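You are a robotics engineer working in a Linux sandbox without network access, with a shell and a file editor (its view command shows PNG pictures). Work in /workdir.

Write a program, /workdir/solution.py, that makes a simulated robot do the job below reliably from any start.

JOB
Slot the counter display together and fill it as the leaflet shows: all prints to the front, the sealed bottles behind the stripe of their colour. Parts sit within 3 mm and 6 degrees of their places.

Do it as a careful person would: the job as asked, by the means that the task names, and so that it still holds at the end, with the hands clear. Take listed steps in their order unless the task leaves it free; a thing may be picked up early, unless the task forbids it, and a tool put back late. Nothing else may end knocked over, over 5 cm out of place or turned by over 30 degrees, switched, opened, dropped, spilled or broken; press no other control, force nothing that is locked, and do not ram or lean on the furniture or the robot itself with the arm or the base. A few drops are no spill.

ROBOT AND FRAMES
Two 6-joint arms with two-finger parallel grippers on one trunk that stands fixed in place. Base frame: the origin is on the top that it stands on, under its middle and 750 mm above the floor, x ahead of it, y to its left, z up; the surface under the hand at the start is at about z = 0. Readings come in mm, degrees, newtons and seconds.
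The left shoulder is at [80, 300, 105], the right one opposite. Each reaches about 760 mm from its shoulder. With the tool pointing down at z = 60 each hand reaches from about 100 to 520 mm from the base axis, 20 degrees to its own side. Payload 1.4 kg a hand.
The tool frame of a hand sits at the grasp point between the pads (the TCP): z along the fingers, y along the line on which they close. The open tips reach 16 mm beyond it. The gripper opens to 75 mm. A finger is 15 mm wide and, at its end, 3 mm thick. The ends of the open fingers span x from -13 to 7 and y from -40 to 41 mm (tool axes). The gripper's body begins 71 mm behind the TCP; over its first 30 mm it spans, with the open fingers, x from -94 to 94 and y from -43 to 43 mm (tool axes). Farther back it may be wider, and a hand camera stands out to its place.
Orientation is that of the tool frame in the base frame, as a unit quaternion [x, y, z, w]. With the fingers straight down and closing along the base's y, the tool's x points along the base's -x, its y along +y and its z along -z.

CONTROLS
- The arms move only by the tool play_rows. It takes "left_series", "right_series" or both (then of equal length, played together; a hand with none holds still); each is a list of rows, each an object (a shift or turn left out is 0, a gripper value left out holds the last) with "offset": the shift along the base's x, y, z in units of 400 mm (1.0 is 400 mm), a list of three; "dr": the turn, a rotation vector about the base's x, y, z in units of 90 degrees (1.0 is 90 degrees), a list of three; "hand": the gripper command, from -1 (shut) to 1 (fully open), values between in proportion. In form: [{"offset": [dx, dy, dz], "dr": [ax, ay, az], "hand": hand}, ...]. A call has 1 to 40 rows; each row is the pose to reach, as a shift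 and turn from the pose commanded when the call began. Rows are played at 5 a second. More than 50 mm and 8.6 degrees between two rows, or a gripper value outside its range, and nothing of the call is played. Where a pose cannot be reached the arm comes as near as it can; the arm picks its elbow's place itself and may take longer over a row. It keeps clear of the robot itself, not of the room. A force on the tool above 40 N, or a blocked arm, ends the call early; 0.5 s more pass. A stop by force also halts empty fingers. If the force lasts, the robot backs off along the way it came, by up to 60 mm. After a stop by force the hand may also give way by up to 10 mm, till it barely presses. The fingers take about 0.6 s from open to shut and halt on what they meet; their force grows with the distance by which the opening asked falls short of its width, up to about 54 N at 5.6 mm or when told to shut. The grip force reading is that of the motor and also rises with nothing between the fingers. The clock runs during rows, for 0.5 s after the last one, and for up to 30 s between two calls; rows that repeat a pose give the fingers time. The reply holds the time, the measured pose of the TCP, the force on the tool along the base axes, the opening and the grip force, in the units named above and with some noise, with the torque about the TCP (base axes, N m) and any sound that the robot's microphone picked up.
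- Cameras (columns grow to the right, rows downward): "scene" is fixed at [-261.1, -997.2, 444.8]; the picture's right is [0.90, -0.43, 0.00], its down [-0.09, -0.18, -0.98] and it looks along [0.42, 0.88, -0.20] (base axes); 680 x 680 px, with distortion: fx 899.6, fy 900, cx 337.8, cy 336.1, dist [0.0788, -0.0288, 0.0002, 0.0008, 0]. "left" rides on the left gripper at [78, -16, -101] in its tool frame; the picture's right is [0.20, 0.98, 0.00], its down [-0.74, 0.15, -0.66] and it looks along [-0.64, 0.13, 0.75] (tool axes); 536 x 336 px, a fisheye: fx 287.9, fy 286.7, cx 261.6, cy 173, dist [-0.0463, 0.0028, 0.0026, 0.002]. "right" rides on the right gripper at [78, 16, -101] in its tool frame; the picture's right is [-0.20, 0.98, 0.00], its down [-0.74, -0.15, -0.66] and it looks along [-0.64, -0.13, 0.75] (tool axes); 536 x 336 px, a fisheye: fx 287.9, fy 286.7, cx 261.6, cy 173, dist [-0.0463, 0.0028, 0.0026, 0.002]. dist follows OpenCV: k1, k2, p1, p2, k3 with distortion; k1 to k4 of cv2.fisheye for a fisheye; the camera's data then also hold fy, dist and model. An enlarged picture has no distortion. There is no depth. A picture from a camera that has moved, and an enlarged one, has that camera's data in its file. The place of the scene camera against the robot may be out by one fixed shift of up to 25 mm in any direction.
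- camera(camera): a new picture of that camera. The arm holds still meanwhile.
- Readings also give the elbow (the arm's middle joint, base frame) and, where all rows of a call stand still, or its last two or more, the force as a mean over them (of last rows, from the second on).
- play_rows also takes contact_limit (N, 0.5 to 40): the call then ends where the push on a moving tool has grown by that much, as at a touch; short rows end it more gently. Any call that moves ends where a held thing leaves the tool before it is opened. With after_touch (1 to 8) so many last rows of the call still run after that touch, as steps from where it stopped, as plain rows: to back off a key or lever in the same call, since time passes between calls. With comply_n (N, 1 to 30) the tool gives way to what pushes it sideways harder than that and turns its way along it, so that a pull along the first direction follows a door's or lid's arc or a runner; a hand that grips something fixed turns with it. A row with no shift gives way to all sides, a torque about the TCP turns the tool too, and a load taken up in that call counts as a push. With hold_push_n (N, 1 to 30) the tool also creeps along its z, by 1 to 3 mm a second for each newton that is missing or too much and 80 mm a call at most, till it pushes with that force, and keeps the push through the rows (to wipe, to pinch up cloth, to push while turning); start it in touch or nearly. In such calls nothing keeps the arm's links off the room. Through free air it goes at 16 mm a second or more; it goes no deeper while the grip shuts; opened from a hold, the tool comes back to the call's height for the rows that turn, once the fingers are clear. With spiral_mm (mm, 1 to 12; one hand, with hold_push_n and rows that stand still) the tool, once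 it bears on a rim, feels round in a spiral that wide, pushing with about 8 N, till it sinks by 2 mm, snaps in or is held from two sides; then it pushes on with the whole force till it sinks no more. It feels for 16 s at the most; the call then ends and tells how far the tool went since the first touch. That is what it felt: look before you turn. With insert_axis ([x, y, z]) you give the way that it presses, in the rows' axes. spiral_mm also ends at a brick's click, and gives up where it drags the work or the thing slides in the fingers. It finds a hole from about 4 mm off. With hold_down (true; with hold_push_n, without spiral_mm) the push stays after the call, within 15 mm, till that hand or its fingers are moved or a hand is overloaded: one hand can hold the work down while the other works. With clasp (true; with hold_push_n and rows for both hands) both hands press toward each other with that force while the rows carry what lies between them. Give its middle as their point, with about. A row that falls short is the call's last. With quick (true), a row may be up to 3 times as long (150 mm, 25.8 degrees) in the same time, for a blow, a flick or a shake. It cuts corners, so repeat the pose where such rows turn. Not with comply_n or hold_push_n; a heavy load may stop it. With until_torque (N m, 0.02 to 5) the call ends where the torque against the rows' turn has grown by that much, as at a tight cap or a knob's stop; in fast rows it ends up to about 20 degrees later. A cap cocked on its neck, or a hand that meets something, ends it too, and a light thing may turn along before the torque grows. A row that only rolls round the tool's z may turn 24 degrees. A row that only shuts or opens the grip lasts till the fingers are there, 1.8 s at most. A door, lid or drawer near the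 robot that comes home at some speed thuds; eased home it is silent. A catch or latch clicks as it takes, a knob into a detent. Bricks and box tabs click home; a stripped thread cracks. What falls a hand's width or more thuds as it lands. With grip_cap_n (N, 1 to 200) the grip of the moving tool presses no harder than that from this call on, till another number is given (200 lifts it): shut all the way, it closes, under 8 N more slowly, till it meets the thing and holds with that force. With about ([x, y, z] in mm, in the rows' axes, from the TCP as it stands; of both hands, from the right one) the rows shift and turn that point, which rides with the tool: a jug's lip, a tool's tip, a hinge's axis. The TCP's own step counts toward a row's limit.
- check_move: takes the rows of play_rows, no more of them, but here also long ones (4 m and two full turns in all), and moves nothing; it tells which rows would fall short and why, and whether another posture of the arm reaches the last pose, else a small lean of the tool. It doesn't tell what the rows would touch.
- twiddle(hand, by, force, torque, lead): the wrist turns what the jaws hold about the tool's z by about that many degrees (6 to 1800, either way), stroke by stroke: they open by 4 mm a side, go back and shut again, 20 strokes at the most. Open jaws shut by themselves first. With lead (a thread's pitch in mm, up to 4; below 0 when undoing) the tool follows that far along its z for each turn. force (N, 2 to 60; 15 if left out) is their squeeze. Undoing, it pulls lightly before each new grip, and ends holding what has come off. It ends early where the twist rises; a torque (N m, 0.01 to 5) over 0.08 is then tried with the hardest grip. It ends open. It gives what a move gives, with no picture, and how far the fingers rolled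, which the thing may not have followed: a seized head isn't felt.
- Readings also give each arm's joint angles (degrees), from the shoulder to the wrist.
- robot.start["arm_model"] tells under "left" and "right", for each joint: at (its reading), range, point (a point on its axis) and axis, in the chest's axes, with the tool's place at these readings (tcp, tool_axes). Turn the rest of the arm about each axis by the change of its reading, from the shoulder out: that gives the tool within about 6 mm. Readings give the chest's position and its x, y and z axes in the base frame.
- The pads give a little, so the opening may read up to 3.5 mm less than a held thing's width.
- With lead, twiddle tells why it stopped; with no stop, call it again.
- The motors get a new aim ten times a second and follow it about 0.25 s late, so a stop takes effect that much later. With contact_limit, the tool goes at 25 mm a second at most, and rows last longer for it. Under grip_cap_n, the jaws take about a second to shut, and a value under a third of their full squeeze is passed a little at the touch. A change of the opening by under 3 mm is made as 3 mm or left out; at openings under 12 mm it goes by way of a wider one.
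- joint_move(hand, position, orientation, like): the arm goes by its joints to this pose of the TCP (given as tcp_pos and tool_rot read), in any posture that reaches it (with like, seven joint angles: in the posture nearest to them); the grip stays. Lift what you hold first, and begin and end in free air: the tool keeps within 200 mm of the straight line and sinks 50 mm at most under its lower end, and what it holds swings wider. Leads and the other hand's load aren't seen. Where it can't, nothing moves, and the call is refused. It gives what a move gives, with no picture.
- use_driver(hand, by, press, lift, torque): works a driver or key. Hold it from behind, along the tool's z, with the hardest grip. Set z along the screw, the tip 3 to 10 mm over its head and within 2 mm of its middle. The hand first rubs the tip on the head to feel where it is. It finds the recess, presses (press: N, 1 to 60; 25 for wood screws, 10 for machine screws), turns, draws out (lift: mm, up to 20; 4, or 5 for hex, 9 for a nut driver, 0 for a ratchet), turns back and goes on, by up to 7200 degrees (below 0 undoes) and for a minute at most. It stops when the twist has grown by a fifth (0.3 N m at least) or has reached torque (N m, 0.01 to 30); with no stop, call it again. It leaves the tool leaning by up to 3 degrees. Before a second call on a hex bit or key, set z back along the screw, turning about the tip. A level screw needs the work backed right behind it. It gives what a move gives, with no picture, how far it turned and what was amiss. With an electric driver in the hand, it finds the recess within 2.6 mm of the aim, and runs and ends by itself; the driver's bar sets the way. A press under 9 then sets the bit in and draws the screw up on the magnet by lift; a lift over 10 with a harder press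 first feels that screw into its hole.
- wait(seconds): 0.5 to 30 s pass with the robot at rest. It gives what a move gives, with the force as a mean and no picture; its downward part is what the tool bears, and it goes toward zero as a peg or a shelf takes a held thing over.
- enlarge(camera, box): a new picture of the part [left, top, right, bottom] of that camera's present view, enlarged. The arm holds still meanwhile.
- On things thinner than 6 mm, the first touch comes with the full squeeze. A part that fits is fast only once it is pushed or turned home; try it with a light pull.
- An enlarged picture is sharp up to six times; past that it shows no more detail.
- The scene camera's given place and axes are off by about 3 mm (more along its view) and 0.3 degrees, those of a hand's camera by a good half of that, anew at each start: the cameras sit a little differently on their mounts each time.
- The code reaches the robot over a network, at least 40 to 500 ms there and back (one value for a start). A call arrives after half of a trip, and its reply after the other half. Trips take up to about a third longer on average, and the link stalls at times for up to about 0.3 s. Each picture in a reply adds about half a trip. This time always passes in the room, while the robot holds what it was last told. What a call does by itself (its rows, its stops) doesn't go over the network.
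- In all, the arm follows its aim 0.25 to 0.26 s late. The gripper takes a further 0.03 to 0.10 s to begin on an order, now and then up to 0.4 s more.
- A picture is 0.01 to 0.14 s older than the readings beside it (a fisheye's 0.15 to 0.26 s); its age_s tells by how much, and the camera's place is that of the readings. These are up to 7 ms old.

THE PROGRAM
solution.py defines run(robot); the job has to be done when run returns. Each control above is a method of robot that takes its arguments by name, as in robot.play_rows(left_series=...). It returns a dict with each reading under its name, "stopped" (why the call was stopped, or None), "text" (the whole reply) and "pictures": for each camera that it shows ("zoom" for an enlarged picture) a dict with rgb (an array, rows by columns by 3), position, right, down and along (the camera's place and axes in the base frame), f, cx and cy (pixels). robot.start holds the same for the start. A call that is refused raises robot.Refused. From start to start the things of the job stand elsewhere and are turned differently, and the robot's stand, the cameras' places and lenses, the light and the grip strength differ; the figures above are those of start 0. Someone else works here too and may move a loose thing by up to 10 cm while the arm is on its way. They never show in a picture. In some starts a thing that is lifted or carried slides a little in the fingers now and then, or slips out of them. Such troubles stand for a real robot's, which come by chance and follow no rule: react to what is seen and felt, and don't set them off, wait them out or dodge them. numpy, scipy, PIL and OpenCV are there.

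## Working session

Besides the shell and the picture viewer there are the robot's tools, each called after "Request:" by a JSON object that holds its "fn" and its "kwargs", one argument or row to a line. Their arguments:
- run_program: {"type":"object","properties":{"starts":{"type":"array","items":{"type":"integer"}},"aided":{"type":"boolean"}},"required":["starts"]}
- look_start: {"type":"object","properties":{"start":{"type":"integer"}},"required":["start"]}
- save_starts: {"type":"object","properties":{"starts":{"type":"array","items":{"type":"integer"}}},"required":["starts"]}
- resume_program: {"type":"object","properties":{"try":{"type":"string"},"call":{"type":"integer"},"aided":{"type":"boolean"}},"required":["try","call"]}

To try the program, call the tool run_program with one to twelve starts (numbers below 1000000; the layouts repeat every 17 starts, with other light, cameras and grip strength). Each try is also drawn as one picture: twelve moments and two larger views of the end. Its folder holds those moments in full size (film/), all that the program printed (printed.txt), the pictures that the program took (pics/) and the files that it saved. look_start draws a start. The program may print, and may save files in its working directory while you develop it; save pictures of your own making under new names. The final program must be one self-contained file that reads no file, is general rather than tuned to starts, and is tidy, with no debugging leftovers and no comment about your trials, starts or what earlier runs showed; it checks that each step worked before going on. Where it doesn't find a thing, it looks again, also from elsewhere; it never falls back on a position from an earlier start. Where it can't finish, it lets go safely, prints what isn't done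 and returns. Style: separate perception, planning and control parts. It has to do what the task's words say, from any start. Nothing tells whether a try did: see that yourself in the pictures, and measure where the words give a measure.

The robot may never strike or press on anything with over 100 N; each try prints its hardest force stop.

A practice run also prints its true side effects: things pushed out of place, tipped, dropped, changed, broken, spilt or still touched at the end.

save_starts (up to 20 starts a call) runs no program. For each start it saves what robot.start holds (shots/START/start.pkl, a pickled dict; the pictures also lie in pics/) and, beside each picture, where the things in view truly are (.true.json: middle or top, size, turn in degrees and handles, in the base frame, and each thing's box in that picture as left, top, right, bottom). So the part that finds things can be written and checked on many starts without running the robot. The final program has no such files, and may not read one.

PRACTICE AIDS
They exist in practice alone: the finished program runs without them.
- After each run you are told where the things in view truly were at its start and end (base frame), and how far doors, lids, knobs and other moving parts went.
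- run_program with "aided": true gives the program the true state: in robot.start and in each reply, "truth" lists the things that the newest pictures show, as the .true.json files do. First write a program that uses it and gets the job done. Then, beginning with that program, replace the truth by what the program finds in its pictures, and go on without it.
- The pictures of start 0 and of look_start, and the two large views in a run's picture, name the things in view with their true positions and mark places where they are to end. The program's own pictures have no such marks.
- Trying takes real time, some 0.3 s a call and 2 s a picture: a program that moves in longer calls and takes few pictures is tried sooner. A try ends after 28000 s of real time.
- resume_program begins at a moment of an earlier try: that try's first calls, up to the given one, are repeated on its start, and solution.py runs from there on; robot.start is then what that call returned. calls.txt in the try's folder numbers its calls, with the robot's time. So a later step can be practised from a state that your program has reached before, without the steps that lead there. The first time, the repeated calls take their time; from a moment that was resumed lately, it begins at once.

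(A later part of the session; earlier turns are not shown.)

```bash
cd /workdir && grep -n "STEP" runs/026_start34/trace.txt; awk '/STEP 8 /,/STEP 9 /' runs/026_start34/trace.txt | cut -c1-220 | head -120
```

```text
1:STEP 0 find the base and the rack call 0 t 0.0
38:STEP 1 take up the sign call 13 t 46.6
72:STEP 2 fit the left side board call 33 t 87.2
128:STEP 3 fit the right side board call 63 t 127.0
179:STEP 4 fit the long divider call 92 t 169.8
234:STEP 5 fit the left short divider call 122 t 209.2
348:STEP 6 fit the right short divider call 177 t 275.8
424:STEP 7 fit the front board call 217 t 328.0
480:STEP 8 fill the back right cell call 246 t 369.2
574:STEP 9 fill the back middle cell call 287 t 436.9
642:STEP 10 fill the back left cell call 316 t 477.4
739:STEP 11 fill the front right cell call 359 t 524.8
821:STEP 12 fill the front middle cell call 395 t 570.2
968:STEP 13 fill the front left cell call 459 t 647.2
1065:STEP 14 fit the sign call 499 t 697.2
1170:STEP 15 fit the price ticket call 551 t 847.4
1223:STEP 16 stand the price ticket upright call 578 t 877.9
STEP 8 fill the back right cell call 246 t 369.2
  move 247 l [221. 238. 132.] miss [ 1.4 -1.7  2.2 -0.3 -0.6 -0.3] dq [ 0.3 -0.2 -0.4 -0.1 -0.1  0. ] sag [ 0.2 -0.3 -0.3 -0.2 -0.2  0.2]
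  fit 248 base [294.8 240.1   0.6  -0.1  -0.3  -0.3] 7 0.69
  stripes True {45.0: 'lemon', 0: 'mint', -45.0: 'rose'}
  move 249 l [334. 359. 175.] miss [-1.2 -1.2  0.3  0.2 -0.6  0.1] dq [ 0.2 -0.9  0.9 -0.6  0.2  0.4] sag [ 0.2 -0.3 -0.3 -0.2 -0.2  0.2]
  move 251 l [377. 347. 172.] miss [ 1.1 -2.3  2.4 -0.1 -3.1 -0.5] dq [ 0.2 -0.2 -0.3  0.  -0.4  0. ] sag [ 0.2 -0.3 -0.3 -0.2 -0.2  0.2]
  move 253 l [237. 361. 186.] miss [ 4.1  0.8  1.4  2.2 -6.6 -0.3] dq [ 0.3 -0.1 -0.3 -0.8  0.1  0.3] sag [ 0.2 -0.3 -0.3 -0.2 -0.2  0.2]
    spots m0.53(272,482) m0.52(412,437) r0.52(347,427) l0.47(282,417) r0.43(339,492) l0.37(402,505) m0.17(284,525)
  bottles [('mint', [272.0, 483.0]), ('mint', [412.0, 438.0]), ('rose', [347.0, 428.0]), ('lemon', [282.0, 418.0]), ('rose', [340.0, 493.0]), ('lemon', [402.0, 505.0])]
  move 255 l [313. 412. 168.] miss [ 2.6  0.8  3.1  0.1 -0.6 -0.1] dq [-0.   0.1 -0.8  0.1 -0.1 -0. ] sag [ 0.2 -0.3 -0.3 -0.2 -0.2  0.2]
    spots r0.53(349,425)
  fit 256 rose bottle [347.6 425.8   3.4   0.    0.2  -0. ] 1 0.60
    print -71.5 doubt 0.17 yaw -71.5
  move 257 l [348. 424. 156.] miss [-0.  -2.1 -0.1  0.2 -2.  -0.7] dq [ 0.2 -0.3  0.4 -0.2 -0.3 -0.1] sag [ 0.2 -0.4  0.2 -0.2 -0.1  0.2]
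  move 258 l [348. 425. 156.] miss [ 0.  -1.1 -0.2  0.4 -1.7 -0.5] dq [ 0.1 -0.   0.1  0.  -0.1  0.1] sag [ 0.1 -0.2 -0.  -0.1  0.1  0.3]
    spots r0.51(345,428)
  fit 259 rose bottle [344.6 427.6   3.5  -0.   -0.3 108.5] 1 0.62
    print -1.0 doubt 0.28 yaw 107.5
  move 260 l [344. 426. 132.] miss [-0.1 -1.3 -0.3 -0.2 -0.1  0.3] dq [ 0.1 -0.1  0.2 -0.  -0.2  0.4] sag [ 0.1 -0.2 -0.  -0.1  0.1  0.3]
    spots r0.51(344,427)
  fit 261 rose bottle [345.  427.7   3.5  -0.   -0.1 107.5] 1 0.57
    print 0.0 doubt 0.30 yaw 107.5
  move 262 l [346. 427. 119.] miss [ 0.8 -1.   1.2 -0.1 -0.3 -0.1] dq [ 0.1 -0.1 -0.2  0.  -0.2 -0. ] sag [ 0.1 -0.2 -0.  -0.1  0.1  0.3]
  move 263 l [345. 427. 118.] miss [-0.  -0.4  0.3 -0.1 -0.1 -0.1] dq [-0.  -0.1  0.  -0.  -0.2 -0.1] sag [ 0.1 -0.1  0.  -0.1  0.2  0.3]
  grip 264 l 18.7 [ 1.2 -0.3  1. ]
  move 265 l [344. 427. 141.] miss [-0.7 -0.3 -1.7 -0.2  0.2 -0. ] dq [-0.   0.1  0.3 -0.  -0.  -0. ] sag [ 0.1 -0.1  0.  -0.1  0.2  0.3]
  move 266 l [301. 202. 244.] miss [-13.6   6.2  -3.1  -1.3  -3.4  -0.2] dq [ 0.1 -0.1  0.5  0.9  0.3  0.3] sag [ 0.1 -0.1  0.  -0.1  0.2  0.3]
  fit 267 base [293.8 240.3   1.3  -0.6   0.   -0.3] 7 0.74
  best_of 267 rb 1 0.22 play 3 [ 3.1  0.7  1.3  0.2 -0.6  0. ]
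  best_of 267 rb 1 0.22 play 3 [ 3.4  0.7  1.8  0.3 -1.5  0. ]
  best_of 267 rb 6 0.39 play 3 [ -5.   -0.1 -15.2  -0.1   1.7  -0. ]
    print -66.5 doubt 0.72 yaw -67.0
    at [ -3.7   2.3 108.   -3.8   2.1 111. ] rot [-0.8 -4.5 -0.2] hand [ -2.2  -0.2 113.1  -0.2 -17.2   0.1] F [1.1 1.1 2.5]
  move 268 l [312. 198. 209.] miss [-2.   0.4 -1.7  0.3  0.2  0.2] dq [ 0.2 -0.3  0.7 -0.1  0.3  0.3] sag [ 0.1 -0.1  0.  -0.1  0.2  0.3]
  move 269 l [314. 196. 210.] miss [ 0.2 -0.8 -0.6  0.2  0.2 -0.3] dq [ 0.2  0.3 -0.2  0.2 -0.  -0.1] sag [-0.   0.  -0.4 -0.1  0.   0.1]
  fit 270 base [294.  239.9   0.4  -0.3   0.2  -0.1] 7 0.76
  best_of 270 rb 1 0.23 play 3 [-0.1 -0.   0.7 -0.   0.   0. ]
  best_of 270 rb 1 0.24 play 3 [-1.3 -0.1  2.2 -0.1  0.6  0. ]
  best_of 270 rb 6 0.26 play 3 [-11.4  -0.4 -11.4  -0.    5.2  -0. ]
    print -66.5 doubt 0.77 yaw -67.0
    at [-0.9  0.3 76.9 -0.9  0.1 76.8] rot [-0.3  0.1 -0.3] hand [ -2.2  -0.3 112.5  -0.1 -17.2   0.1] F [-2.7  1.5 -2.3]
  move 271 l [315. 195. 194.] miss [ 0.6 -0.3 -0.8 -0.1  0.5  0.2] dq [-0.   0.6 -0.4  0.4 -0.1  0.2] sag [-0.   0.  -0.4 -0.1  0.   0.1]
  fit 272 base [294.9 240.9   0.2  -0.2   0.1  -0.1] 7 0.75
  best_of 272 rb 1 0.22 play 3 [-0.2 -0.1  0.4 -0.1  0.1  0. ]
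  best_of 272 rb 1 0.25 play 3 [-2.5 -0.   3.1 -0.1  1.3  0. ]
  best_of 272 rb 6 0.25 play 3 [-2.5 -0.   3.1 -0.1  1.3  0. ]
    print -65.5 doubt 0.77 yaw -65.4
    at [-1.5 -2.  61.9 -1.5 -1.9 61.4] rot [-0.2  0.6  0.2] hand [ -2.1  -0.3 112.1  -0.1 -17.3   0.1] F [ 4.5 -0.4  1.9]
  GATE rb 72 calls 5
  move 273 l [315. 195. 177.] miss [-0.3 -0.9 -0.5 -0.1  0.3 -0.1] dq [ 0.   0.2 -0.1  0.2 -0.2 -0. ] sag [-0.   0.  -0.4 -0.1  0.   0.1]
  move 274 l [315. 196. 178.] miss [ 0.1  0.1 -0.1  0.4  0.1  0.2] dq [ 0.2  0.2 -0.2  0.2  0.3  0.1] sag [-0.1 -0.1 -0.3 -0.2  0.2  0.1]
  fit 275 base [295.  240.4   0.1  -0.3  -0.5  -0.4] 7 0.74
  best_of 275 rb 1 0.22 play 3 [-0.3  0.   0.5 -0.   0.1  0. ]
  best_of 275 rb 1 0.24 play 3 [-2.1  0.   2.6 -0.1  1.1  0. ]
  best_of 275 rb 6 0.24 play 3 [-2.1  0.   2.6 -0.1  1.1  0. ]
    print -66.5 doubt 0.88 yaw -66.5
    at [ 0.4  0.8 45.9  0.3  1.1 45.4] rot [0.4 0.7 0.3] hand [ -2.   -0.4 111.6  -0.  -17.4   0.1] F [ 3.1 -1.2  0.2]
  move 276 l [315. 196. 164.] miss [1.3 0.8 0.2 0.1 0.3 0.5] dq [-0.2  0.5 -0.5  0.4  0.1  0.2] sag [-0.1 -0.1 -0.3 -0.2  0.2  0.1]
  fit 277 base [294.9 240.3  -0.   -0.4  -0.8  -0.2] 7 0.76
  best_of 277 rb 1 0.19 play 3 [-0.4  0.3  0.3  0.1  0.1  0. ]
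  best_of 277 rb 1 0.19 play 3 [-1.   0.3  1.   0.1  0.6  0. ]
  best_of 277 rb 6 0.19 play 3 [-1.   0.3  1.   0.1  0.6  0. ]
    print -66.0 doubt 0.85 yaw -65.9
    at [ 0.4  0.9 32.5  0.4  1.1 32.1] rot [0.2 0.6 0.3] hand [ -1.9  -0.5 111.3  -0.1 -17.5   0.1] F [3.  0.1 1.4]
  GATE rb 42 calls 5
  move 278 l [333. 193. 156.] miss [20.  -2.7 29.6 -1.7 -7.9  0.1] dq [-0.2 -2.7 -2.8 -2.6  1.1 -0.5] sag [-0.1 -0.1 -0.3 -0.2  0.2  0.1]
  fit 279 base [294.7 240.6  -1.4  -0.2  -0.6  -0.2] 7 0.67
  best_of 279 rb 1 0.01 play 3 [ 0.3 -0.3  0.  -0.1 -0.1 -0. ]
  best_of 279 rb 1 0.01 play 3 [ 0.7 -0.3  0.  -0.1 -0.3 -0. ]
  best_of 279 rb 6 0.02 play 3 [-15.5  -0.   -9.4  -0.    7.3  -0. ]
    print 41.5 doubt 0.60 yaw 41.5
    at [ 40.8 -20.   25.6  30.8   5.7  28.9] rot [-4.9 -7.1 41.5] hand [ -1.8   1.1 111.3  -6.4 -16.7 -41.1] F [ 1.1  0.4 13.4]
  move 280 l [339. 185. 153.] miss [ 25.5 -11.7  31.   -4.7  -8.6   1.3] dq [-0.4 -2.5 -2.8 -4.6 -1.1  1.5] sag [-0.1 -0.1 -0.3 -0.2  0.2  0.1]
  fit 281 base [294.9 241.    0.3  -0.2  -0.8  -0.5] 7 0.36
  best_of 281 base 5 0.39 play 4 [ 1.8 -0.1  0.4 -0.   0.   0. ]
  best_of 281 rb 1 0.00 play 3 [-0. -0.  0.  0.  0.  0.]
  best_of 281 rb 1 0.04 play 3 [ 1.6 -0.3  0.9 -0.1 -0.7 -0. ]
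  best_of 281 rb 6 0.08 play 3 [-19.4   9.7  -9.6   4.6   8.9   0.1]
    print 36.0 doubt 0.88 yaw 37.5
    at [ 40.7 -21.2  19.5  40.2 -19.9  25.1] rot [-4.8 -8.4  1.5] hand [ -1.8   1.1 111.3  -6.4 -16.7 -41.1] F [-0.4  0.6 12.8]
  move 282 l [340. 185. 153.] miss [ 24.8 -11.7  31.4  -4.6  -8.4   1.2] dq [-0.2 -2.4 -3.  -4.2 -1.   1.3] sag [-0.1 -0.1 -0.3 -0.2  0.2  0.1]
  fit 283 base [296.8 241.3   1.4  -0.2  -1.   -0.5] 7 0.40
  best_of 283 base 5 0.40 play 4 [-0.1  0.1  0.1  0.   0.  -0. ]
  best_of 283 rb 1 0.04 play 3 [ 1.2 -0.1  0.5 -0.  -0.2  0. ]
  best_of 283 rb 1 0.04 play 3 [ 1.5 -0.3  0.8 -0.1 -0.7 -0. ]
  best_of 283 rb 6 0.04 play 3 [10.5 -9.6 -9.2 -4.5 -5.   0. ]
    print 47.5 doubt 0.87 yaw 48.6
    at [ 42.8 -21.1  19.   42.4 -20.   24.7] rot [-4.6 -8.5  1.2] hand [ -2.6   1.1 110.7  -6.4 -16.4 -41.1] F [ 0.3 -0.2 12.7]
  move 284 l [338. 186. 153.] miss [ 24.7 -12.3  21.4  -4.   -7.9   0.8] dq [ 0.  -1.8 -1.5 -5.6 -0.7  1.1] sag [-0.1 -0.1 -0.3 -0.2  0.2  0.1]
  move 286 l [316. 196. 178.] miss [ 0.9  0.1  2.9 -0.1 -0.3  0.1] dq [-0.1 -0.  -0.6  0.3  0.   0.1] sag [-0.1 -0.1 -0.3 -0.2  0.2  0.1]
  fit 287 base [293.6 240.8   0.9  -0.4  -0.3  -0.7] 7 0.53
  best_of 287 base 5 0.55 play 4 [-0.1 -0.1  0.1 -0.2  0.2 -0.1]
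  best_of 287 rb 2 0.27 play 1.5 [-0.5  0.1 -0.3 -0.5 -0.6  0. ]
  SITS rb True
STEP 9 fill the back middle cell call 287 t 436.9
```

```bash
cd /workdir && python3 dev/ev.py 026_start34 250 290 bottle; export OMP_NUM_THREADS=1; python3 dev/lib.py 026_start34 1.3 261 267 270 272 277 279 281 287
```

```text
(no output)
```

View /workdir/v/a.png

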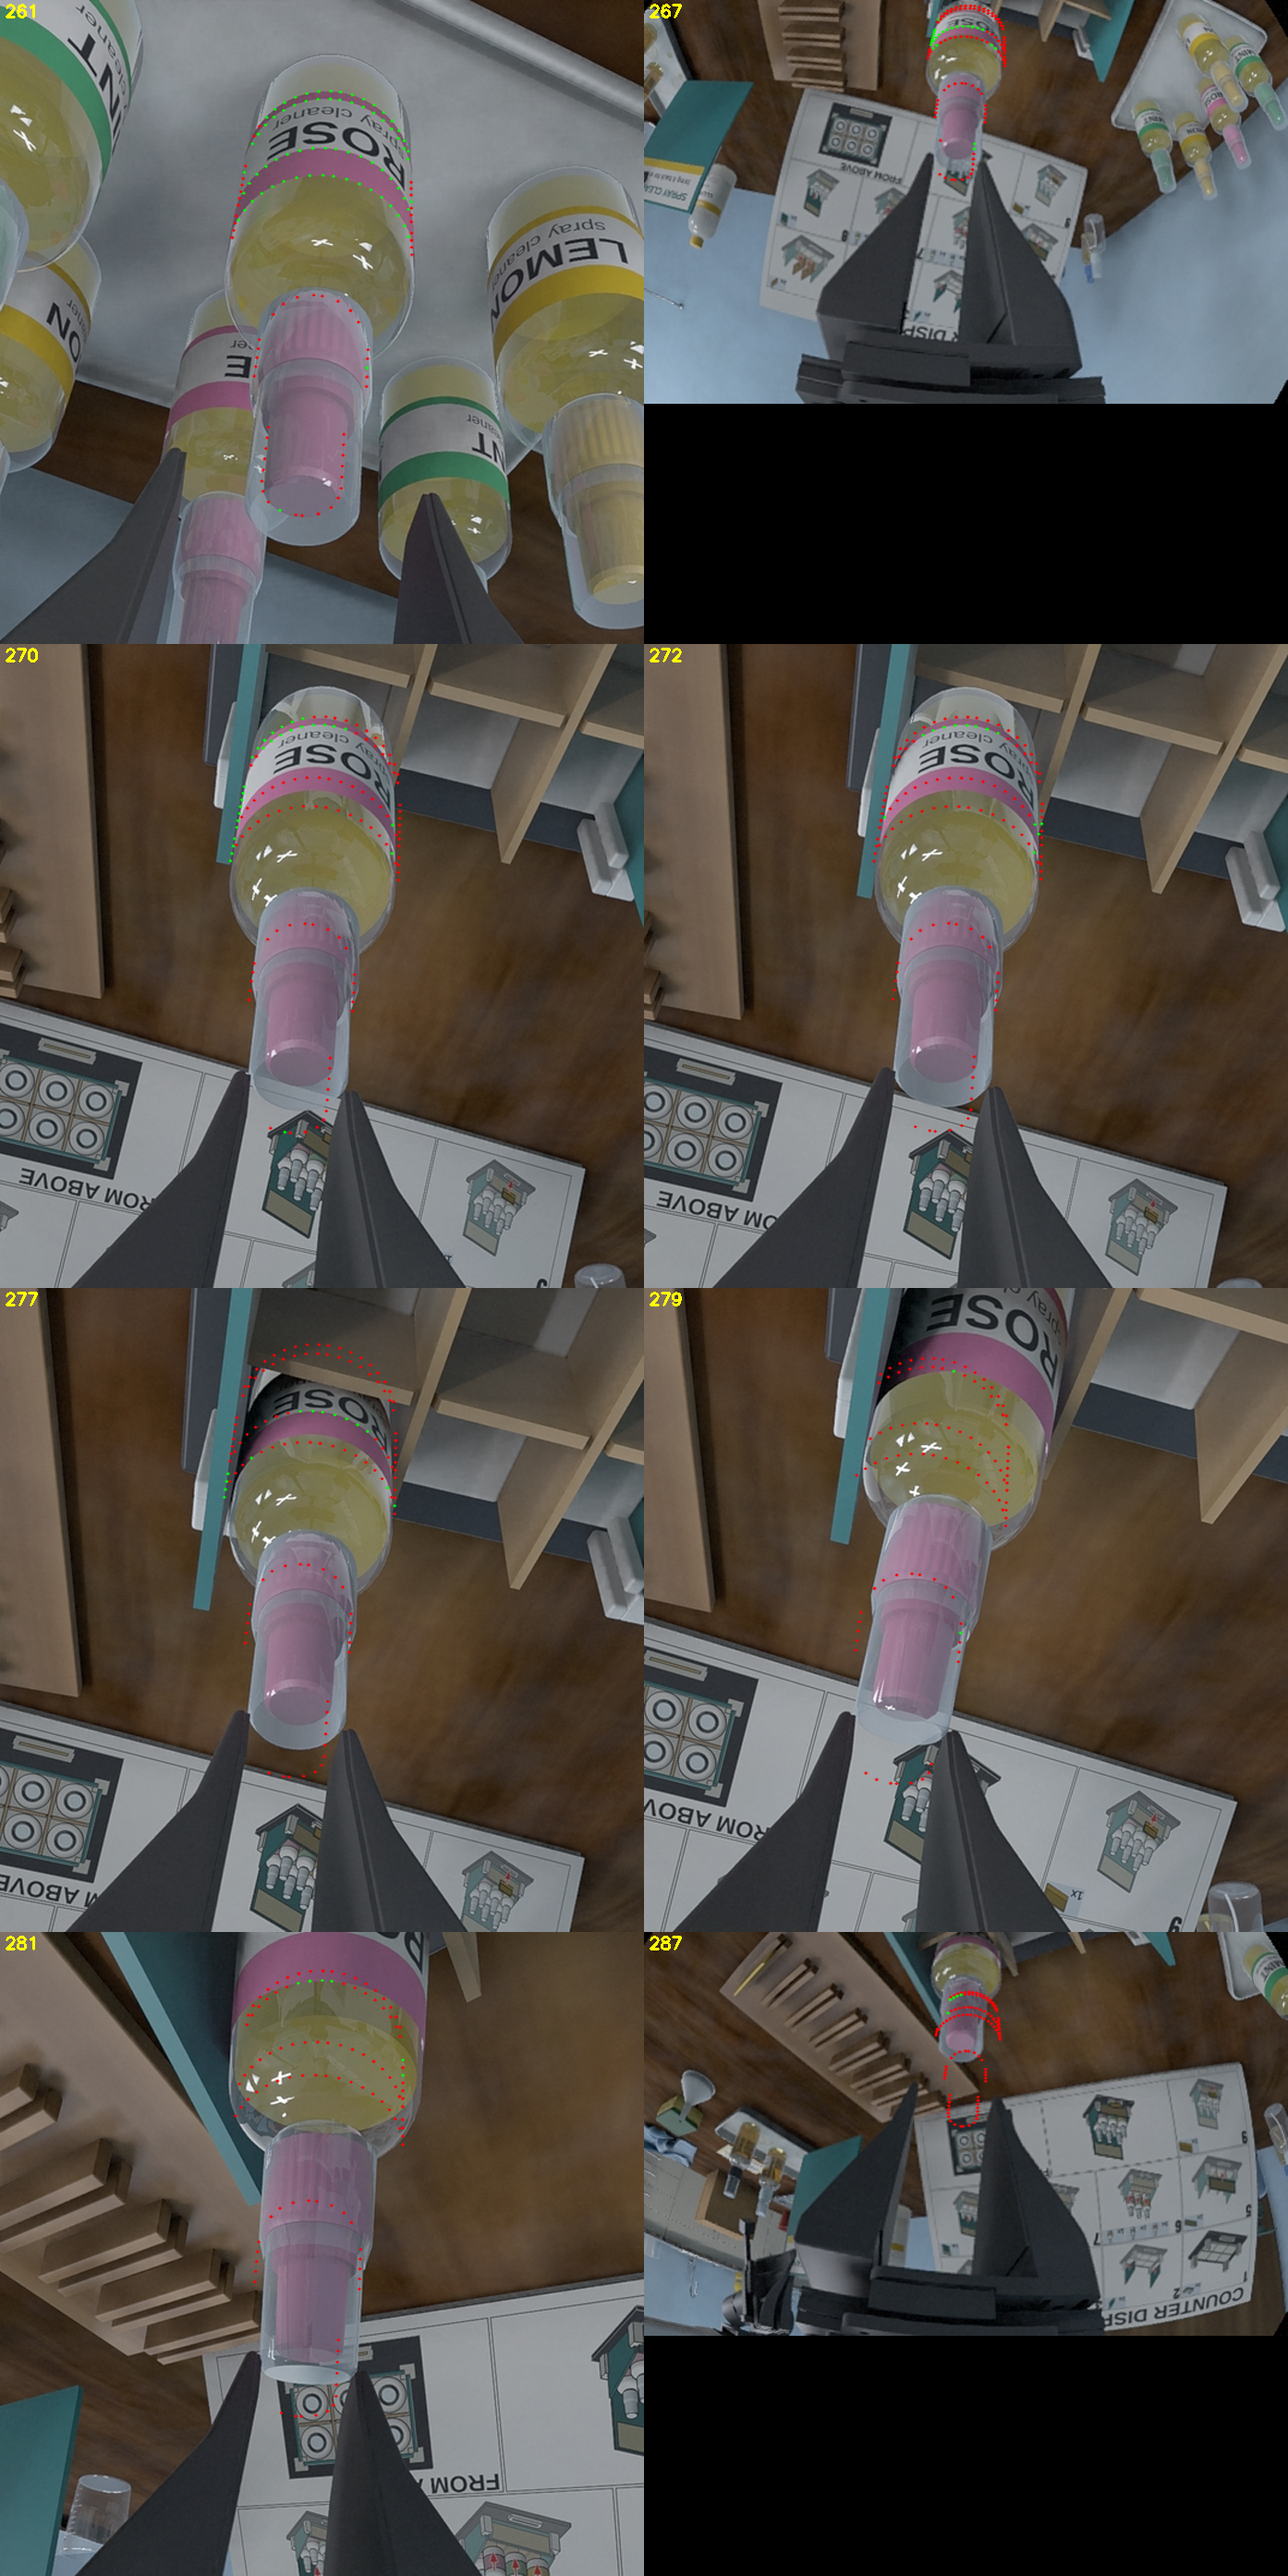

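```bash
cd /workdir && sed -n 1,3p runs/026_start34/truth.txt | cut -c1-900; python3 dev/ev.py 026_start34 250 290 | cut -c1-200; echo; grep -n "STEP\|TROUBLE" runs/026_start45/trace.txt; awk '/move 38[0-9] /,/TROUBLE 421/' runs/026_start45/trace.txt | cut -c1-200 | head -60; python3 dev/ev.py 026_start45 380 400 | cut -c1-200
```

```text
1 pt 234,40,24 y-90.0 t2; sd 266,40,33 y-90.0 t3; sd 300,40,33 y-90.0 t3; ld 335,40,33 y-90.0 t0; sfb 369,40,34 y-90.0 t0; ssb 403,40,51 y-90.0 t0; ssb 437,40,51 y-90.0 t0; tsb 474,40,101 y-90.0 t2; sls 402,499,64 y8.0 t0; sms 271,480,64 y58.0 t0; srs 346,425,64 y108.0 t0; sls 281,415,64 y158.0 t0; sms 411,434,64 y-152.0 t0; srs 337,490,64 y-102.0 t0; dc 395,-248,112 y40.0 t0; bsb 395,-248,113 yNone tNone
2 pt 234,40,24 y-90.0 t2; sd 266,40,33 y-90.0 t3; sd 300,40,33 y-90.0 t3; ld 335,40,33 y-90.0 t0; sfb 369,40,34 y-90.0 t0; ssb 403,40,51 y-90.0 t0; ssb 437,40,51 y-90.0 t0; tsb 474,40,101 y-90.0 t2; sls 402,499,64 y8.0 t0; sms 271,480,64 y58.0 t0; srs 346,425,64 y108.0 t0; sls 281,415,64 y158.0 t0; sms 411,434,64 y-152.0 t0; srs 337,490,64 y-102.0 t0; dc 395,-248,112 y40.0 t0; bsb 395,-248,113 yNone tNone
3 pt 234,40,24 y-90.0 t2; sd 266,40,33 y-90.0 t3; sd 300,40,33 y-90.0 t3; ld 335,40,33 y-90.0 t0; sfb 369,40,34 y-90.0 t0; ssb 403,40,51 y-90.0 t0; ssb 437,40,51 y-90.0 t0; tsb 474,40,101 y-90.0 t2; sls 402,499,64 y8.0 t0; sms 271,480,64 y58.0 t0; srs 346,425,64 y108.0 t0; sls 281,415,64 y158.0 t0; sms 411,434,64 y-152.0 t0; srs 337,490,64 y-102.0 t0; dc 395,-248,112 y40.0 t0; bsb 395,-248,113 yNone tNone
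265 play open 18.4 | srs10 345,425,65 y103 t0
266 play open 18.4 | srs10 306,198,168 y-5 t5
268 play open 18.4 | srs10 310,196,132 y-5 t1
269 play open 18.4 | srs10 313,195,133 y-5 t1
270 enla open None | srs10 313,196,133 y-5 t1
271 play open 18.4 | sd1 293,217,37 y0 t0; sd2 293,262,37 y0 t0; ld3 293,240,37 y-90 t2; ssb6 294,171,55 y0 t1; srs10 312,193,118 y-5 t1
273 play open 18.4 | sd1 292,217,37 y0 t0; ld3 292,240,37 y-90 t3; ssb6 294,172,55 y0 t0; srs10 312,194,101 y-5 t1
274 play open 18.4 | ld3 292,240,37 y-90 t2; srs10 313,196,101 y-5 t0
276 play open 18.4 | srs10 313,196,88 y-5 t0
278 play open 18.4 | ld3 292,240,37 y-90 t3; srs10 324,194,82 y-9 t10
280 play open 18.4 | sd1 294,219,37 y0 t2; sd2 293,263,37 y0 t3; ld3 293,241,37 y-90 t1; ssb5 293,309,55 y0 t0; ssb6 293,171,55 y0 t2; srs10 327,191,82 y-47 t16
282 play open 18.4 | sd1 293,219,37 y0 t2
284 play open 18.4 | srs10 326,191,82 y-48 t16
285 play open 30.2 | sd1 292,219,37 y0 t2; sd2 293,263,37 y0 t2; ld3 292,241,37 y-90 t3; ssb5 293,308,55 y0 t0; ssb6 293,172,55 y0 t0; srs10 313,197,80 y-45 t0
288 play open 50.4 | tsb7 476,-113,124 y-91 t1

1:STEP 0 find the base and the rack call 0 t 0.0
40:STEP 1 take up the sign call 13 t 47.9
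72:STEP 2 fit the left side board call 31 t 95.2
128:STEP 3 fit the right side board call 62 t 143.9
193:STEP 4 fit the long divider call 95 t 202.2
242:STEP 5 fit the left short divider call 122 t 247.7
334:STEP 6 fit the right short divider call 169 t 318.1
401:STEP 7 fit the front board call 205 t 375.7
461:STEP 8 fill the back right cell call 234 t 428.8
551:STEP 9 fill the back middle cell call 278 t 504.3
615:STEP 10 fill the back left cell call 308 t 552.8
680:STEP 11 fill the front right cell call 339 t 602.5
772:STEP 12 fill the front middle cell call 381 t 670.9
795:  TROUBLE 391 Slipped('it slipped out of the fingers')
796:STEP 12 fill the front middle cell call 391 t 688.1
821:  TROUBLE 421 Trouble('no mint bottle is found')
822:STEP 12 fill the front middle cell call 421 t 740.0
845:  TROUBLE 449 Trouble('no mint bottle is found')
  move 380 l [276. 194. 176.] miss [ 0.5 -0.2  0.9 -0.4 -0.6 -0. ] dq [-0.  -0.4  0.1 -0.4 -0.  -0.1] sag [ 0.2 -0.5  0.1 -0.2  0.   0.2]
  fit 381 base [295.5 237.4   0.4  -0.6   0.1   0.1] 7 0.77
  best_of 381 rb 2 0.44 play 1.5 [ 1.   0.1 -0.1  0.1 -0.1 -0. ]
  SITS rb True
STEP 12 fill the front middle cell call 381 t 670.9
  move 382 l [256. 460. 166.] miss [ 2.1 -0.2  0.6  0.5 -0.2  0.3] dq [ 0.5 -0.  -0.1 -0.3  0.4  0.7] sag [ 0.2 -0.5  0.1 -0.2  0.   0.2]
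    spots m0.59(284,485)
  fit 383 mint bottle [283.4 484.8   3.3   0.    0.1  -0. ] 1 0.60
    print 45.5 doubt 0.19 yaw 45.5
  move 384 l [285. 486. 156.] miss [ 1.3  0.8  0.   0.4 -0.5 -0.3] dq [ 0.  -0.3  0.3 -0.7 -0.1 -0.3] sag [-0.1 -0.4  0.1 -0.  -0.2 -0.2]
    spots m0.45(283,484)
  fit 385 mint bottle [282.3 485.    3.2   0.1  -0.   45.5] 1 0.55
    print 0.0 doubt 0.26 yaw 45.5
  move 386 l [283. 485. 132.] miss [ 0.4  0.   0.5 -0.  -0.1 -0.3] dq [ 0.   0.  -0.1  0.1 -0.1 -0.2] sag [-0.1 -0.4  0.1 -0.  -0.2 -0.2]
    spots m0.50(282,485)
  fit 387 mint bottle [282.2 484.6   3.4   0.1   0.   45.5] 1 0.56
    print 0.0 doubt 0.26 yaw 45.5
  move 388 l [282. 484. 119.] miss [-0.  -0.3  0.7 -0.1  0.1 -0.3] dq [ 0.   0.  -0.2  0.3 -0.1 -0.3] sag [-0.1 -0.4  0.1 -0.  -0.2 -0.2]
  grip 389 l 18.6 [1.1 0.2 1.7]
  move 390 l [283. 484. 143.] miss [ 1.2 -0.  -0.3 -0.  -0.3  0. ] dq [ 0.1  0.   0.1 -0.3 -0.1  0.1] sag [-0.1 -0.4  0.1 -0.  -0.2 -0.2]
  STOPPED 391 stopped in row 4 (left hand): the held thing left the tool; the commanded pose is now the measured one time_s: 688.1
left_tcp_pos: [276.8, 493.9, 217.4]
left_tool_rot: [-0.387, 0.915, 0.037, 0.108]
left_contact_force: [-0.5, -0.6, 0.8]
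left_ft_torque: [0.02, 0.02, 0.0]
left_opening: 0.0
left_grasp_forc
  TROUBLE 391 Slipped('it slipped out of the fingers')
STEP 12 fill the front middle cell call 391 t 688.1
  move 392 l [250. 458. 165.] miss [-1.5 -0.8  0.  -0.2 -0.1  0.1] dq [-0.3 -0.2  0.2  0.2 -0.3 -0.2] sag [-0.1 -0.4  0.1 -0.  -0.2 -0.2]
    spots 
  move 394 l [336. 357. 179.] miss [ 1.1 -0.9  3.5 -0.  -0.9 -0.2] dq [ 0.1 -0.4 -0.4 -0.  -0.2 -0.1] sag [ 0.  -0.3  0.  -0.1 -0.1 -0.1]
  move 396 l [376. 347. 171.] miss [ 0.8 -0.7  1.3 -0.1 -0.3 -0.5] dq [ 0.1 -0.1 -0.2 -0.1 -0.2 -0.3] sag [ 0.  -0.3  0.  -0.1 -0.1 -0.1]
  move 398 l [232. 359. 184.] miss [ 0.3  1.9 -1.3  0.1 -0.  -0.1] dq [-0.4  0.1  0.2 -0.4  0.1 -0.4] sag [ 0.  -0.3  0.  -0.1 -0.1 -0.1]
    spots l0.41(417,479) l0.30(327,284) m0.22(335,234) l0.17(285,294)
  bottles [('lemon', [418.0, 480.0])]
  move 400 l [335. 357. 177.] miss [-0.1 -0.4  2.1  0.2 -0.4  0. ] dq [ 0.1 -0.3 -0.2  0.1  0.1  0.1] sag [ 0.  -0.3  0.  -0.1 -0.1 -0.1]
  move 402 l [376. 347. 172.] miss [ 1.3 -0.7  2.3  0.  -0.5 -0.4] dq [ 0.1 -0.2 -0.3 -0.1 -0.2 -0.2] sag [ 0.  -0.3  0.  -0.1 -0.1 -0.1]
  move 404 l [233. 357. 186.] miss [ 0.8 -0.7  0.8  0.2 -0.2 -0.2] dq [ 0.4 -0.2 -0.1 -0.1  0.1  0.2] sag [ 0.  -0.3  0.  -0.1 -0.1 -0.1]
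    spots l0.39(417,477) l0.29(327,284) m0.22(335,234) l0.17(285,294)
  bottles [('lemon', [418.0, 477.0])]
  move 406 l [417. 257. 177.] miss [ 1.9 -0.4  1.8 -0.3 -0.8  0.2] dq [-0.1 -0.3 -0.  -0.5 -0.2  0.2] sag [ 0.  -0.3  0.  -0.1 -0.1 -0.1]
  move 408 l [426. 410. 179.] miss [ 1.4  1.9  4.   0.4 -0.5  0. ] dq [-0.1  0.  -0.8  0.2  0.2 -0.1] sag [ 0.  -0.3  0.  -0.1 -0.1 -0.1]
  move 410 l [316. 457. 175.] miss [ 1.3  0.  -0.1 -0.  -0.4 -0.4] dq [ 0.   0.   0.  -0.3 -0.3 -0.3] sag [ 0.  -0.3  0.  -0.1 -0.1 -0.1]
  move 412 l [205. 368. 176.] miss [ 0.2  0.7  1.   0.2 -0.1 -0.1] dq [-0.   0.  -0.2  0.   0.1 -0.2] sag [ 0.  -0.3  0.  -0.1 -0.1 -0.1]
    spots l0.57(417,477)
  bottles [('lemon', [418.0, 477.0])]
  move 414 l [418. 257. 176.] miss [ 2.6 -0.6  0.6 -0.2 -0.9  0. ] dq [-0.  -0.3  0.3 -0.9 -0.2 -0. ] sag [ 0.  -0.3  0.  -0.1 -0.1 -0.1]
  move 416 l [423. 411. 177.] miss [-1.9  3.6  1.6  0.4 -0.4  0.1] dq [-0.5 -0.6  0.5 -0.4  0.1 -0.5] sag [ 0.  -0.3  0.  -0.1 -0.1 -0.1]
  move 418 l [316. 457. 175.] miss [ 1.  -0.2 -0.3  0.2 -0.3 -0.7] dq [ 0.1 -0.2  0.3 -0.5 -0.2 -0.5] sag [ 0.  -0.3  0.  -0.1 -0.1 -0.1]
  move 420 l [205. 369. 176.] miss [-0.   1.6  0.6  0.4 -0.1 -0.4] dq [-0.1 -0.2 -0.1 -0.3  0.2 -0.5] sag [ 0.  -0.3  0.  -0.1 -0.1 -0.1]
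    spots l0.58(417,477)
  bottles [('lemon', [418.0, 477.0])]
  TROUBLE 421 Trouble('no mint bottle is found')
389 play open 18.6 | sms9 283,483,65 y46 t2
390 play open 18.6 | sms9 283,482,89 y46 t2
391 play open 0.0 | tsb7 469,-114,126 y-90 t2; sms9 351,432,24 y52 t90
```

```bash
cd /workdir && cat dev/t51.py; ls runs | sed 's/_start.*//' | uniq -c | tr '\n' ' '; grep -l "left the tool" runs/*/trace.txt runs/*/calls.txt runs/*/printed.txt 2>/dev/null; ls runs/026_start45; cat runs/026_start45/printed.txt; sed -n 388,394p runs/026_start45/calls.txt | cut -c1-300
```

```text
# true pose of held things in the (estimated true) tool frame, call by call: shows slides
from t31 import *
for r in sys.argv[1:]:
    L=log_of(r); TR=truths(L); rows={}
    for e in L:
        if e[0]=='fit' and e[2]['before'][0]['carrier']=='gripper' and e[2]['before'][0]['name']!='sign': rows.setdefault(e[1],e)
    last=None
    for n,e in rows.items():
        s=e[2]['before'][0]; name=s['name']; g=[o for o in e[2]['others'] if o['name']=='gripper'][0]['pose']
        ts=[t for t in TR[n] if (name.split()[0]+' spray' if 'bottle' in name else NAMES[name]) in t['name']]
        if not ts: continue
        t=min(ts,key=lambda t:np.linalg.norm(t['centre']-s['pose'][:3,3]-(0,0,60 if 'bottle' in name else 25)))
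        if name!=last: print('\n',r,name,n,end=': '); last=name
        c=apply(inverse(g),t['centre']); print('(%.0f %.0f t%d)'%(c[0],c[2],t['tilt']),end=' ')
      1 002       1 003       1 004       2 005       3 006       1 007       1 008       4 009       2 010       2 011       2 012       4 013       3 014       3 015       1 016       1 017       1 018       1 019       1 020      12 021       1 022       1 023       1 024      11 025      12 026 runs/026_start45/trace.txt
calls.txt
ck0.pkl
ck1.pkl
ck10.pkl
ck11.pkl
ck2.pkl
ck3.pkl
ck4.pkl
ck5.pkl
ck6.pkl
ck7.pkl
ck8.pkl
ck9.pkl
film
film.png
log.pkl
pics
printed.txt
solution.py
trace.txt
truth.txt
Could not fill the front middle cell: no mint bottle is found.
Not done: fill the front middle cell; fill the front left cell; fit the sign; fit the price ticket; stand the price ticket upright
388 681.3 s play_rows
389 683.9 s play_rows
390 685.6 s play_rows
391 688.1 s play_rows
392 689.8 s play_rows
393 690.2 s enlarge
394 692.6 s play_rows
```

```bash
cd /workdir && python3 - <<'E'
import pickle
L=pickle.load(open('runs/026_start45/log.pkl','rb'))
for name,n,kw,rep in L:
    if n in (389,390,391) and name!='fit':
        print(n,name,str(kw)[:300]); print(rep['text'][:1500]); print([t for t in rep.get('truth',[]) if 'mint' in t['name']])
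L=pickle.load(open('runs/026_start34/log.pkl','rb'))
for name,n,kw,rep in L:
    if n in (264,265,266) and name!='fit':
        print(n,name,str(kw)[:300]); print(rep['text'][:500]); 
E
```

```text
389 play_rows {'left_series': [{'offset': [np.float64(0.0), np.float64(0.0), np.float64(0.0)], 'dr': [np.float64(0.0), np.float64(0.0), np.float64(0.0)], 'hand': -1.0}, {'offset': [np.float64(0.0), np.float64(0.0), np.float64(0.0)], 'dr': [np.float64(0.0), np.float64(0.0), np.float64(0.0)]}], 'grip_cap_n': 35}
time_s: 683.9
left_tcp_pos: [279.2, 497.3, 122.1]
left_tool_rot: [-0.389, 0.916, 0.034, 0.098]
left_contact_force: [1.1, 0.2, 1.7]
left_mean force: [1.26, 1.14, 1.63]
left_ft_torque: [-0.02, 0.01, -0.07]
left_opening: 18.6
left_grasp_force: 30.0
left_joint angles: [-42.5, 3.5, 0.0, 100.8, 63.8, 90.0, 3.5]
left_elbow: [86.0, 324.1, 369.1]
right_tcp_pos: [469.1, -152.1, 196.4]
right_tool_rot: [0.584, -0.581, -0.395, -0.408]
right_contact_force: [0.3, -0.7, -0.8]
right_mean force: [-0.17, 0.13, -0.58]
right_ft_torque: [-0.06, 0.01, -0.02]
right_opening: 3.4
right_grasp_force: 50.3
right_joint angles: [1.1, 29.5, 0.0, 66.1, 79.3, 20.9, -85.7]
right_elbow: [209.8, -297.1, 335.0]
left joints allow a turn about the tool's z of: [130.0, -120.0]
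chest position: [0.1, 0.1, 104.8]
chest axes: [[1.0, 0.0, 0.0], [0.0, 1.0, 0.0], [0.0, 0.0, 1.0]]
[{'name': 'sealed mint spray', 'centre': [283.0, 483.0, 65.0], 'size': [39.0, 39.0, 120.0], 'yaw': 46.0, 'tilt': 2, 'foot_top_z': [4.0, 125.0]}, {'name': 'sealed mint spray', 'centre': [317.0, 240.0, 80.0], 'size': [39.0, 39.0, 120.0], 'yaw': 180.0, 'tilt': 0, 'foot_top_z': [20.0, 141.0]}]
390 play_rows {'left_series': [{'offset': [np.float64(0.0013179718973989907), np.float64(-0.00019653054657325697), np.float64(0.03252597901280595)], 'dr': [np.float64(-0.0006961833102787322), np.float64(-0.0039096103829089485), np.float64(-0.005493076674827739)]}, {'offset': [np.float64(0.0006380036742804407), np
time_s: 685.6
left_tcp_pos: [279.4, 497.2, 146.8]
left_tool_rot: [-0.389, 0.915, 0.033, 0.1]
left_contact_force: [-1.4, -1.5, -3.3]
left_ft_torque: [0.08, -0.02, 0.06]
left_opening: 18.6
left_grasp_force: 30.0
left_joint angles: [-42.6, 3.5, 0.0, 95.1, 69.3, 89.8, 3.5]
left_elbow: [86.9, 324.8, 369.1]
right_tcp_pos: [469.0, -152.1, 196.4]
right_tool_rot: [0.584, -0.581, -0.395, -0.408]
right_contact_force: [0.7, 0.4, -1.5]
right_ft_torque: [-0.03, -0.02, -0.03]
right_opening: 3.4
right_grasp_force: 50.9
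right_joint angles: [1.1, 29.5, 0.0, 66.1, 79.3, 20.9, -85.7]
right_elbow: [209.8, -297.1, 335.0]
left joints allow a turn about the tool's z of: [130.0, -120.0]
chest position: [0.1, 0.1, 104.8]
chest axes: [[1.0, 0.0, 0.0], [0.0, 1.0, 0.0], [0.0, 0.0, 1.0]]
[{'name': 'sealed mint spray', 'centre': [283.0, 482.0, 89.0], 'size': [39.0, 39.0, 120.0], 'yaw': 46.0, 'tilt': 2, 'foot_top_z': [28.0, 150.0]}, {'name': 'sealed mint spray', 'centre': [317.0, 240.0, 80.0], 'size': [39.0, 39.0, 120.0], 'yaw': 180.0, 'tilt': 0, 'foot_top_z': [20.0, 141.0]}]
391 play_rows {'left_series': [{'offset': [np.float64(0.0020326456975357132), np.float64(-0.001154909468987313), np.float64(0.0489927119720624)], 'dr': [np.float64(-0.0028001197705412625), np.float64(-9.708668102814185e-05), np.float64(-0.00010228700060243201)]}, {'offset': [np.float64(0.00042442526520517274), np
time_s: 688.1
left_tcp_pos: [276.8, 493.9, 217.4]
left_tool_rot: [-0.387, 0.915, 0.037, 0.108]
left_contact_force: [-0.5, -0.6, 0.8]
left_ft_torque: [0.02, 0.02, 0.0]
left_opening: 0.0
left_grasp_force: 0.2
left_joint angles: [-42.4, 5.5, 0.0, 76.5, 84.9, 89.8, 3.5]
left_elbow: [93.0, 330.1, 368.1]
right_tcp_pos: [469.2, -152.6, 195.5]
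right_tool_rot: [0.585, -0.582, -0.393, -0.406]
right_contact_force: [-0.5, 0.1, -0.7]
right_ft_torque: [0.02, -0.02, 0.02]
right_opening: 3.4
right_grasp_force: 51.1
right_joint angles: [1.1, 29.5, 0.0, 66.1, 79.3, 21.2, -85.7]
right_elbow: [209.8, -297.1, 335.0]
left joints allow a turn about the tool's z of: [130.0, -120.0]
chest position: [0.1, 0.1, 104.8]
chest axes: [[1.0, 0.0, 0.0], [0.0, 1.0, 0.0], [0.0, 0.0, 1.0]]
stopped in row 4 (left hand): the held thing left the tool; the commanded pose is now the measured one
[{'name': 'sealed mint spray', 'centre': [351.0, 432.0, 24.0], 'size': [39.0, 39.0, 120.0], 'yaw': 52.0, 'tilt': 90, 'foot_top_z': [3.0, 44.0]}, {'name': 'sealed mint spray', 'centre': [317.0, 240.0, 80.0], 'size': [39.0, 39.0, 120.0], 'yaw': 180.0, 'tilt': 0, 'foot_top_z': [20.0, 141.0]}]
264 play_rows {'left_series': [{'offset': [np.float64(0.0), np.float64(0.0), np.float64(0.0)], 'dr': [np.float64(0.0), np.float64(0.0), np.float64(0.0)], 'hand': -1.0}, {'offset': [np.float64(0.0), np.float64(0.0), np.float64(0.0)], 'dr': [np.float64(0.0), np.float64(0.0), np.float64(0.0)]}], 'grip_cap_n': 35}
time_s: 396.3
left_tcp_pos: [346.4, 424.5, 115.5]
left_tool_rot: [0.805, -0.572, -0.144, -0.066]
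left_contact_force: [1.2, -0.3, 1.0]
left_mean force: [0.31, -0.66, 0.83]
left_ft_torque: [-0.04, 0.05, -0.01]
left_opening: 18.7
left_grasp_force: 31.5
left_joint angles: [-21.7, 11.7, 0.0, 92.7, 78.4, 108.0, 87.9]
left_elbow: [128.0, 327.0, 364.1]
right_tcp_pos: [477.6, -154.1, 190.8]
right_tool_rot: [-0.57, 0.594, 0.411, 0.392]
right_contact_force: [0.0, -0.1, -0.5]
right_mean force: [0.07, 0.04, 
265 play_rows {'left_series': [{'offset': [np.float64(0.006767962396660323), np.float64(-0.00379778173198261), np.float64(0.03416154148906422)], 'dr': [np.float64(-0.00035942051801990393), np.float64(-0.010841421644850437), np.float64(-0.002162800300181348)]}, {'offset': [np.float64(0.007383907562399514), np.floa
time_s: 398.2
left_tcp_pos: [346.5, 423.7, 138.9]
left_tool_rot: [0.804, -0.573, -0.144, -0.064]
left_contact_force: [-5.3, -2.2, -2.2]
left_ft_torque: [-0.02, 0.0, -0.02]
left_opening: 18.4
left_grasp_force: 31.8
left_joint angles: [-21.6, 12.1, 0.0, 86.9, 84.0, 108.0, 87.9]
left_elbow: [130.1, 328.2, 362.9]
right_tcp_pos: [477.6, -154.1, 190.8]
right_tool_rot: [-0.57, 0.594, 0.411, 0.392]
right_contact_force: [-0.1, 0.3, -0.3]
right_ft_torque: [-0.04, 0.0, -0.01]
right_opening: 3.2
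right_grasp
266 play_rows {'left_series': [{'offset': [np.float64(-0.0175454754379831), np.float64(-0.0014608732954367555), np.float64(0.062430734366461564)], 'dr': [np.float64(0.003211273760787516), np.float64(-0.036828494099311986), np.float64(-0.006467153273312998)]}, {'offset': [np.float64(-0.0379211876660554), np.float6
time_s: 404.2
left_tcp_pos: [305.2, 205.2, 239.2]
left_tool_rot: [-0.013, 0.988, -0.001, 0.153]
left_contact_force: [1.1, 1.1, 2.5]
left_ft_torque: [0.03, 0.05, -0.01]
left_opening: 18.4
left_grasp_force: 30.9
left_joint angles: [21.6, -2.6, 0.0, 79.8, 86.4, 96.4, 22.2]
left_elbow: [66.9, 296.9, 369.0]
right_tcp_pos: [477.6, -154.1, 190.8]
right_tool_rot: [-0.57, 0.594, 0.411, 0.392]
right_contact_force: [-0.7, 0.8, -0.2]
right_ft_torque: [-0.08, 0.0, 0.01]
right_opening: 3.2
right_grasp_force: 
```

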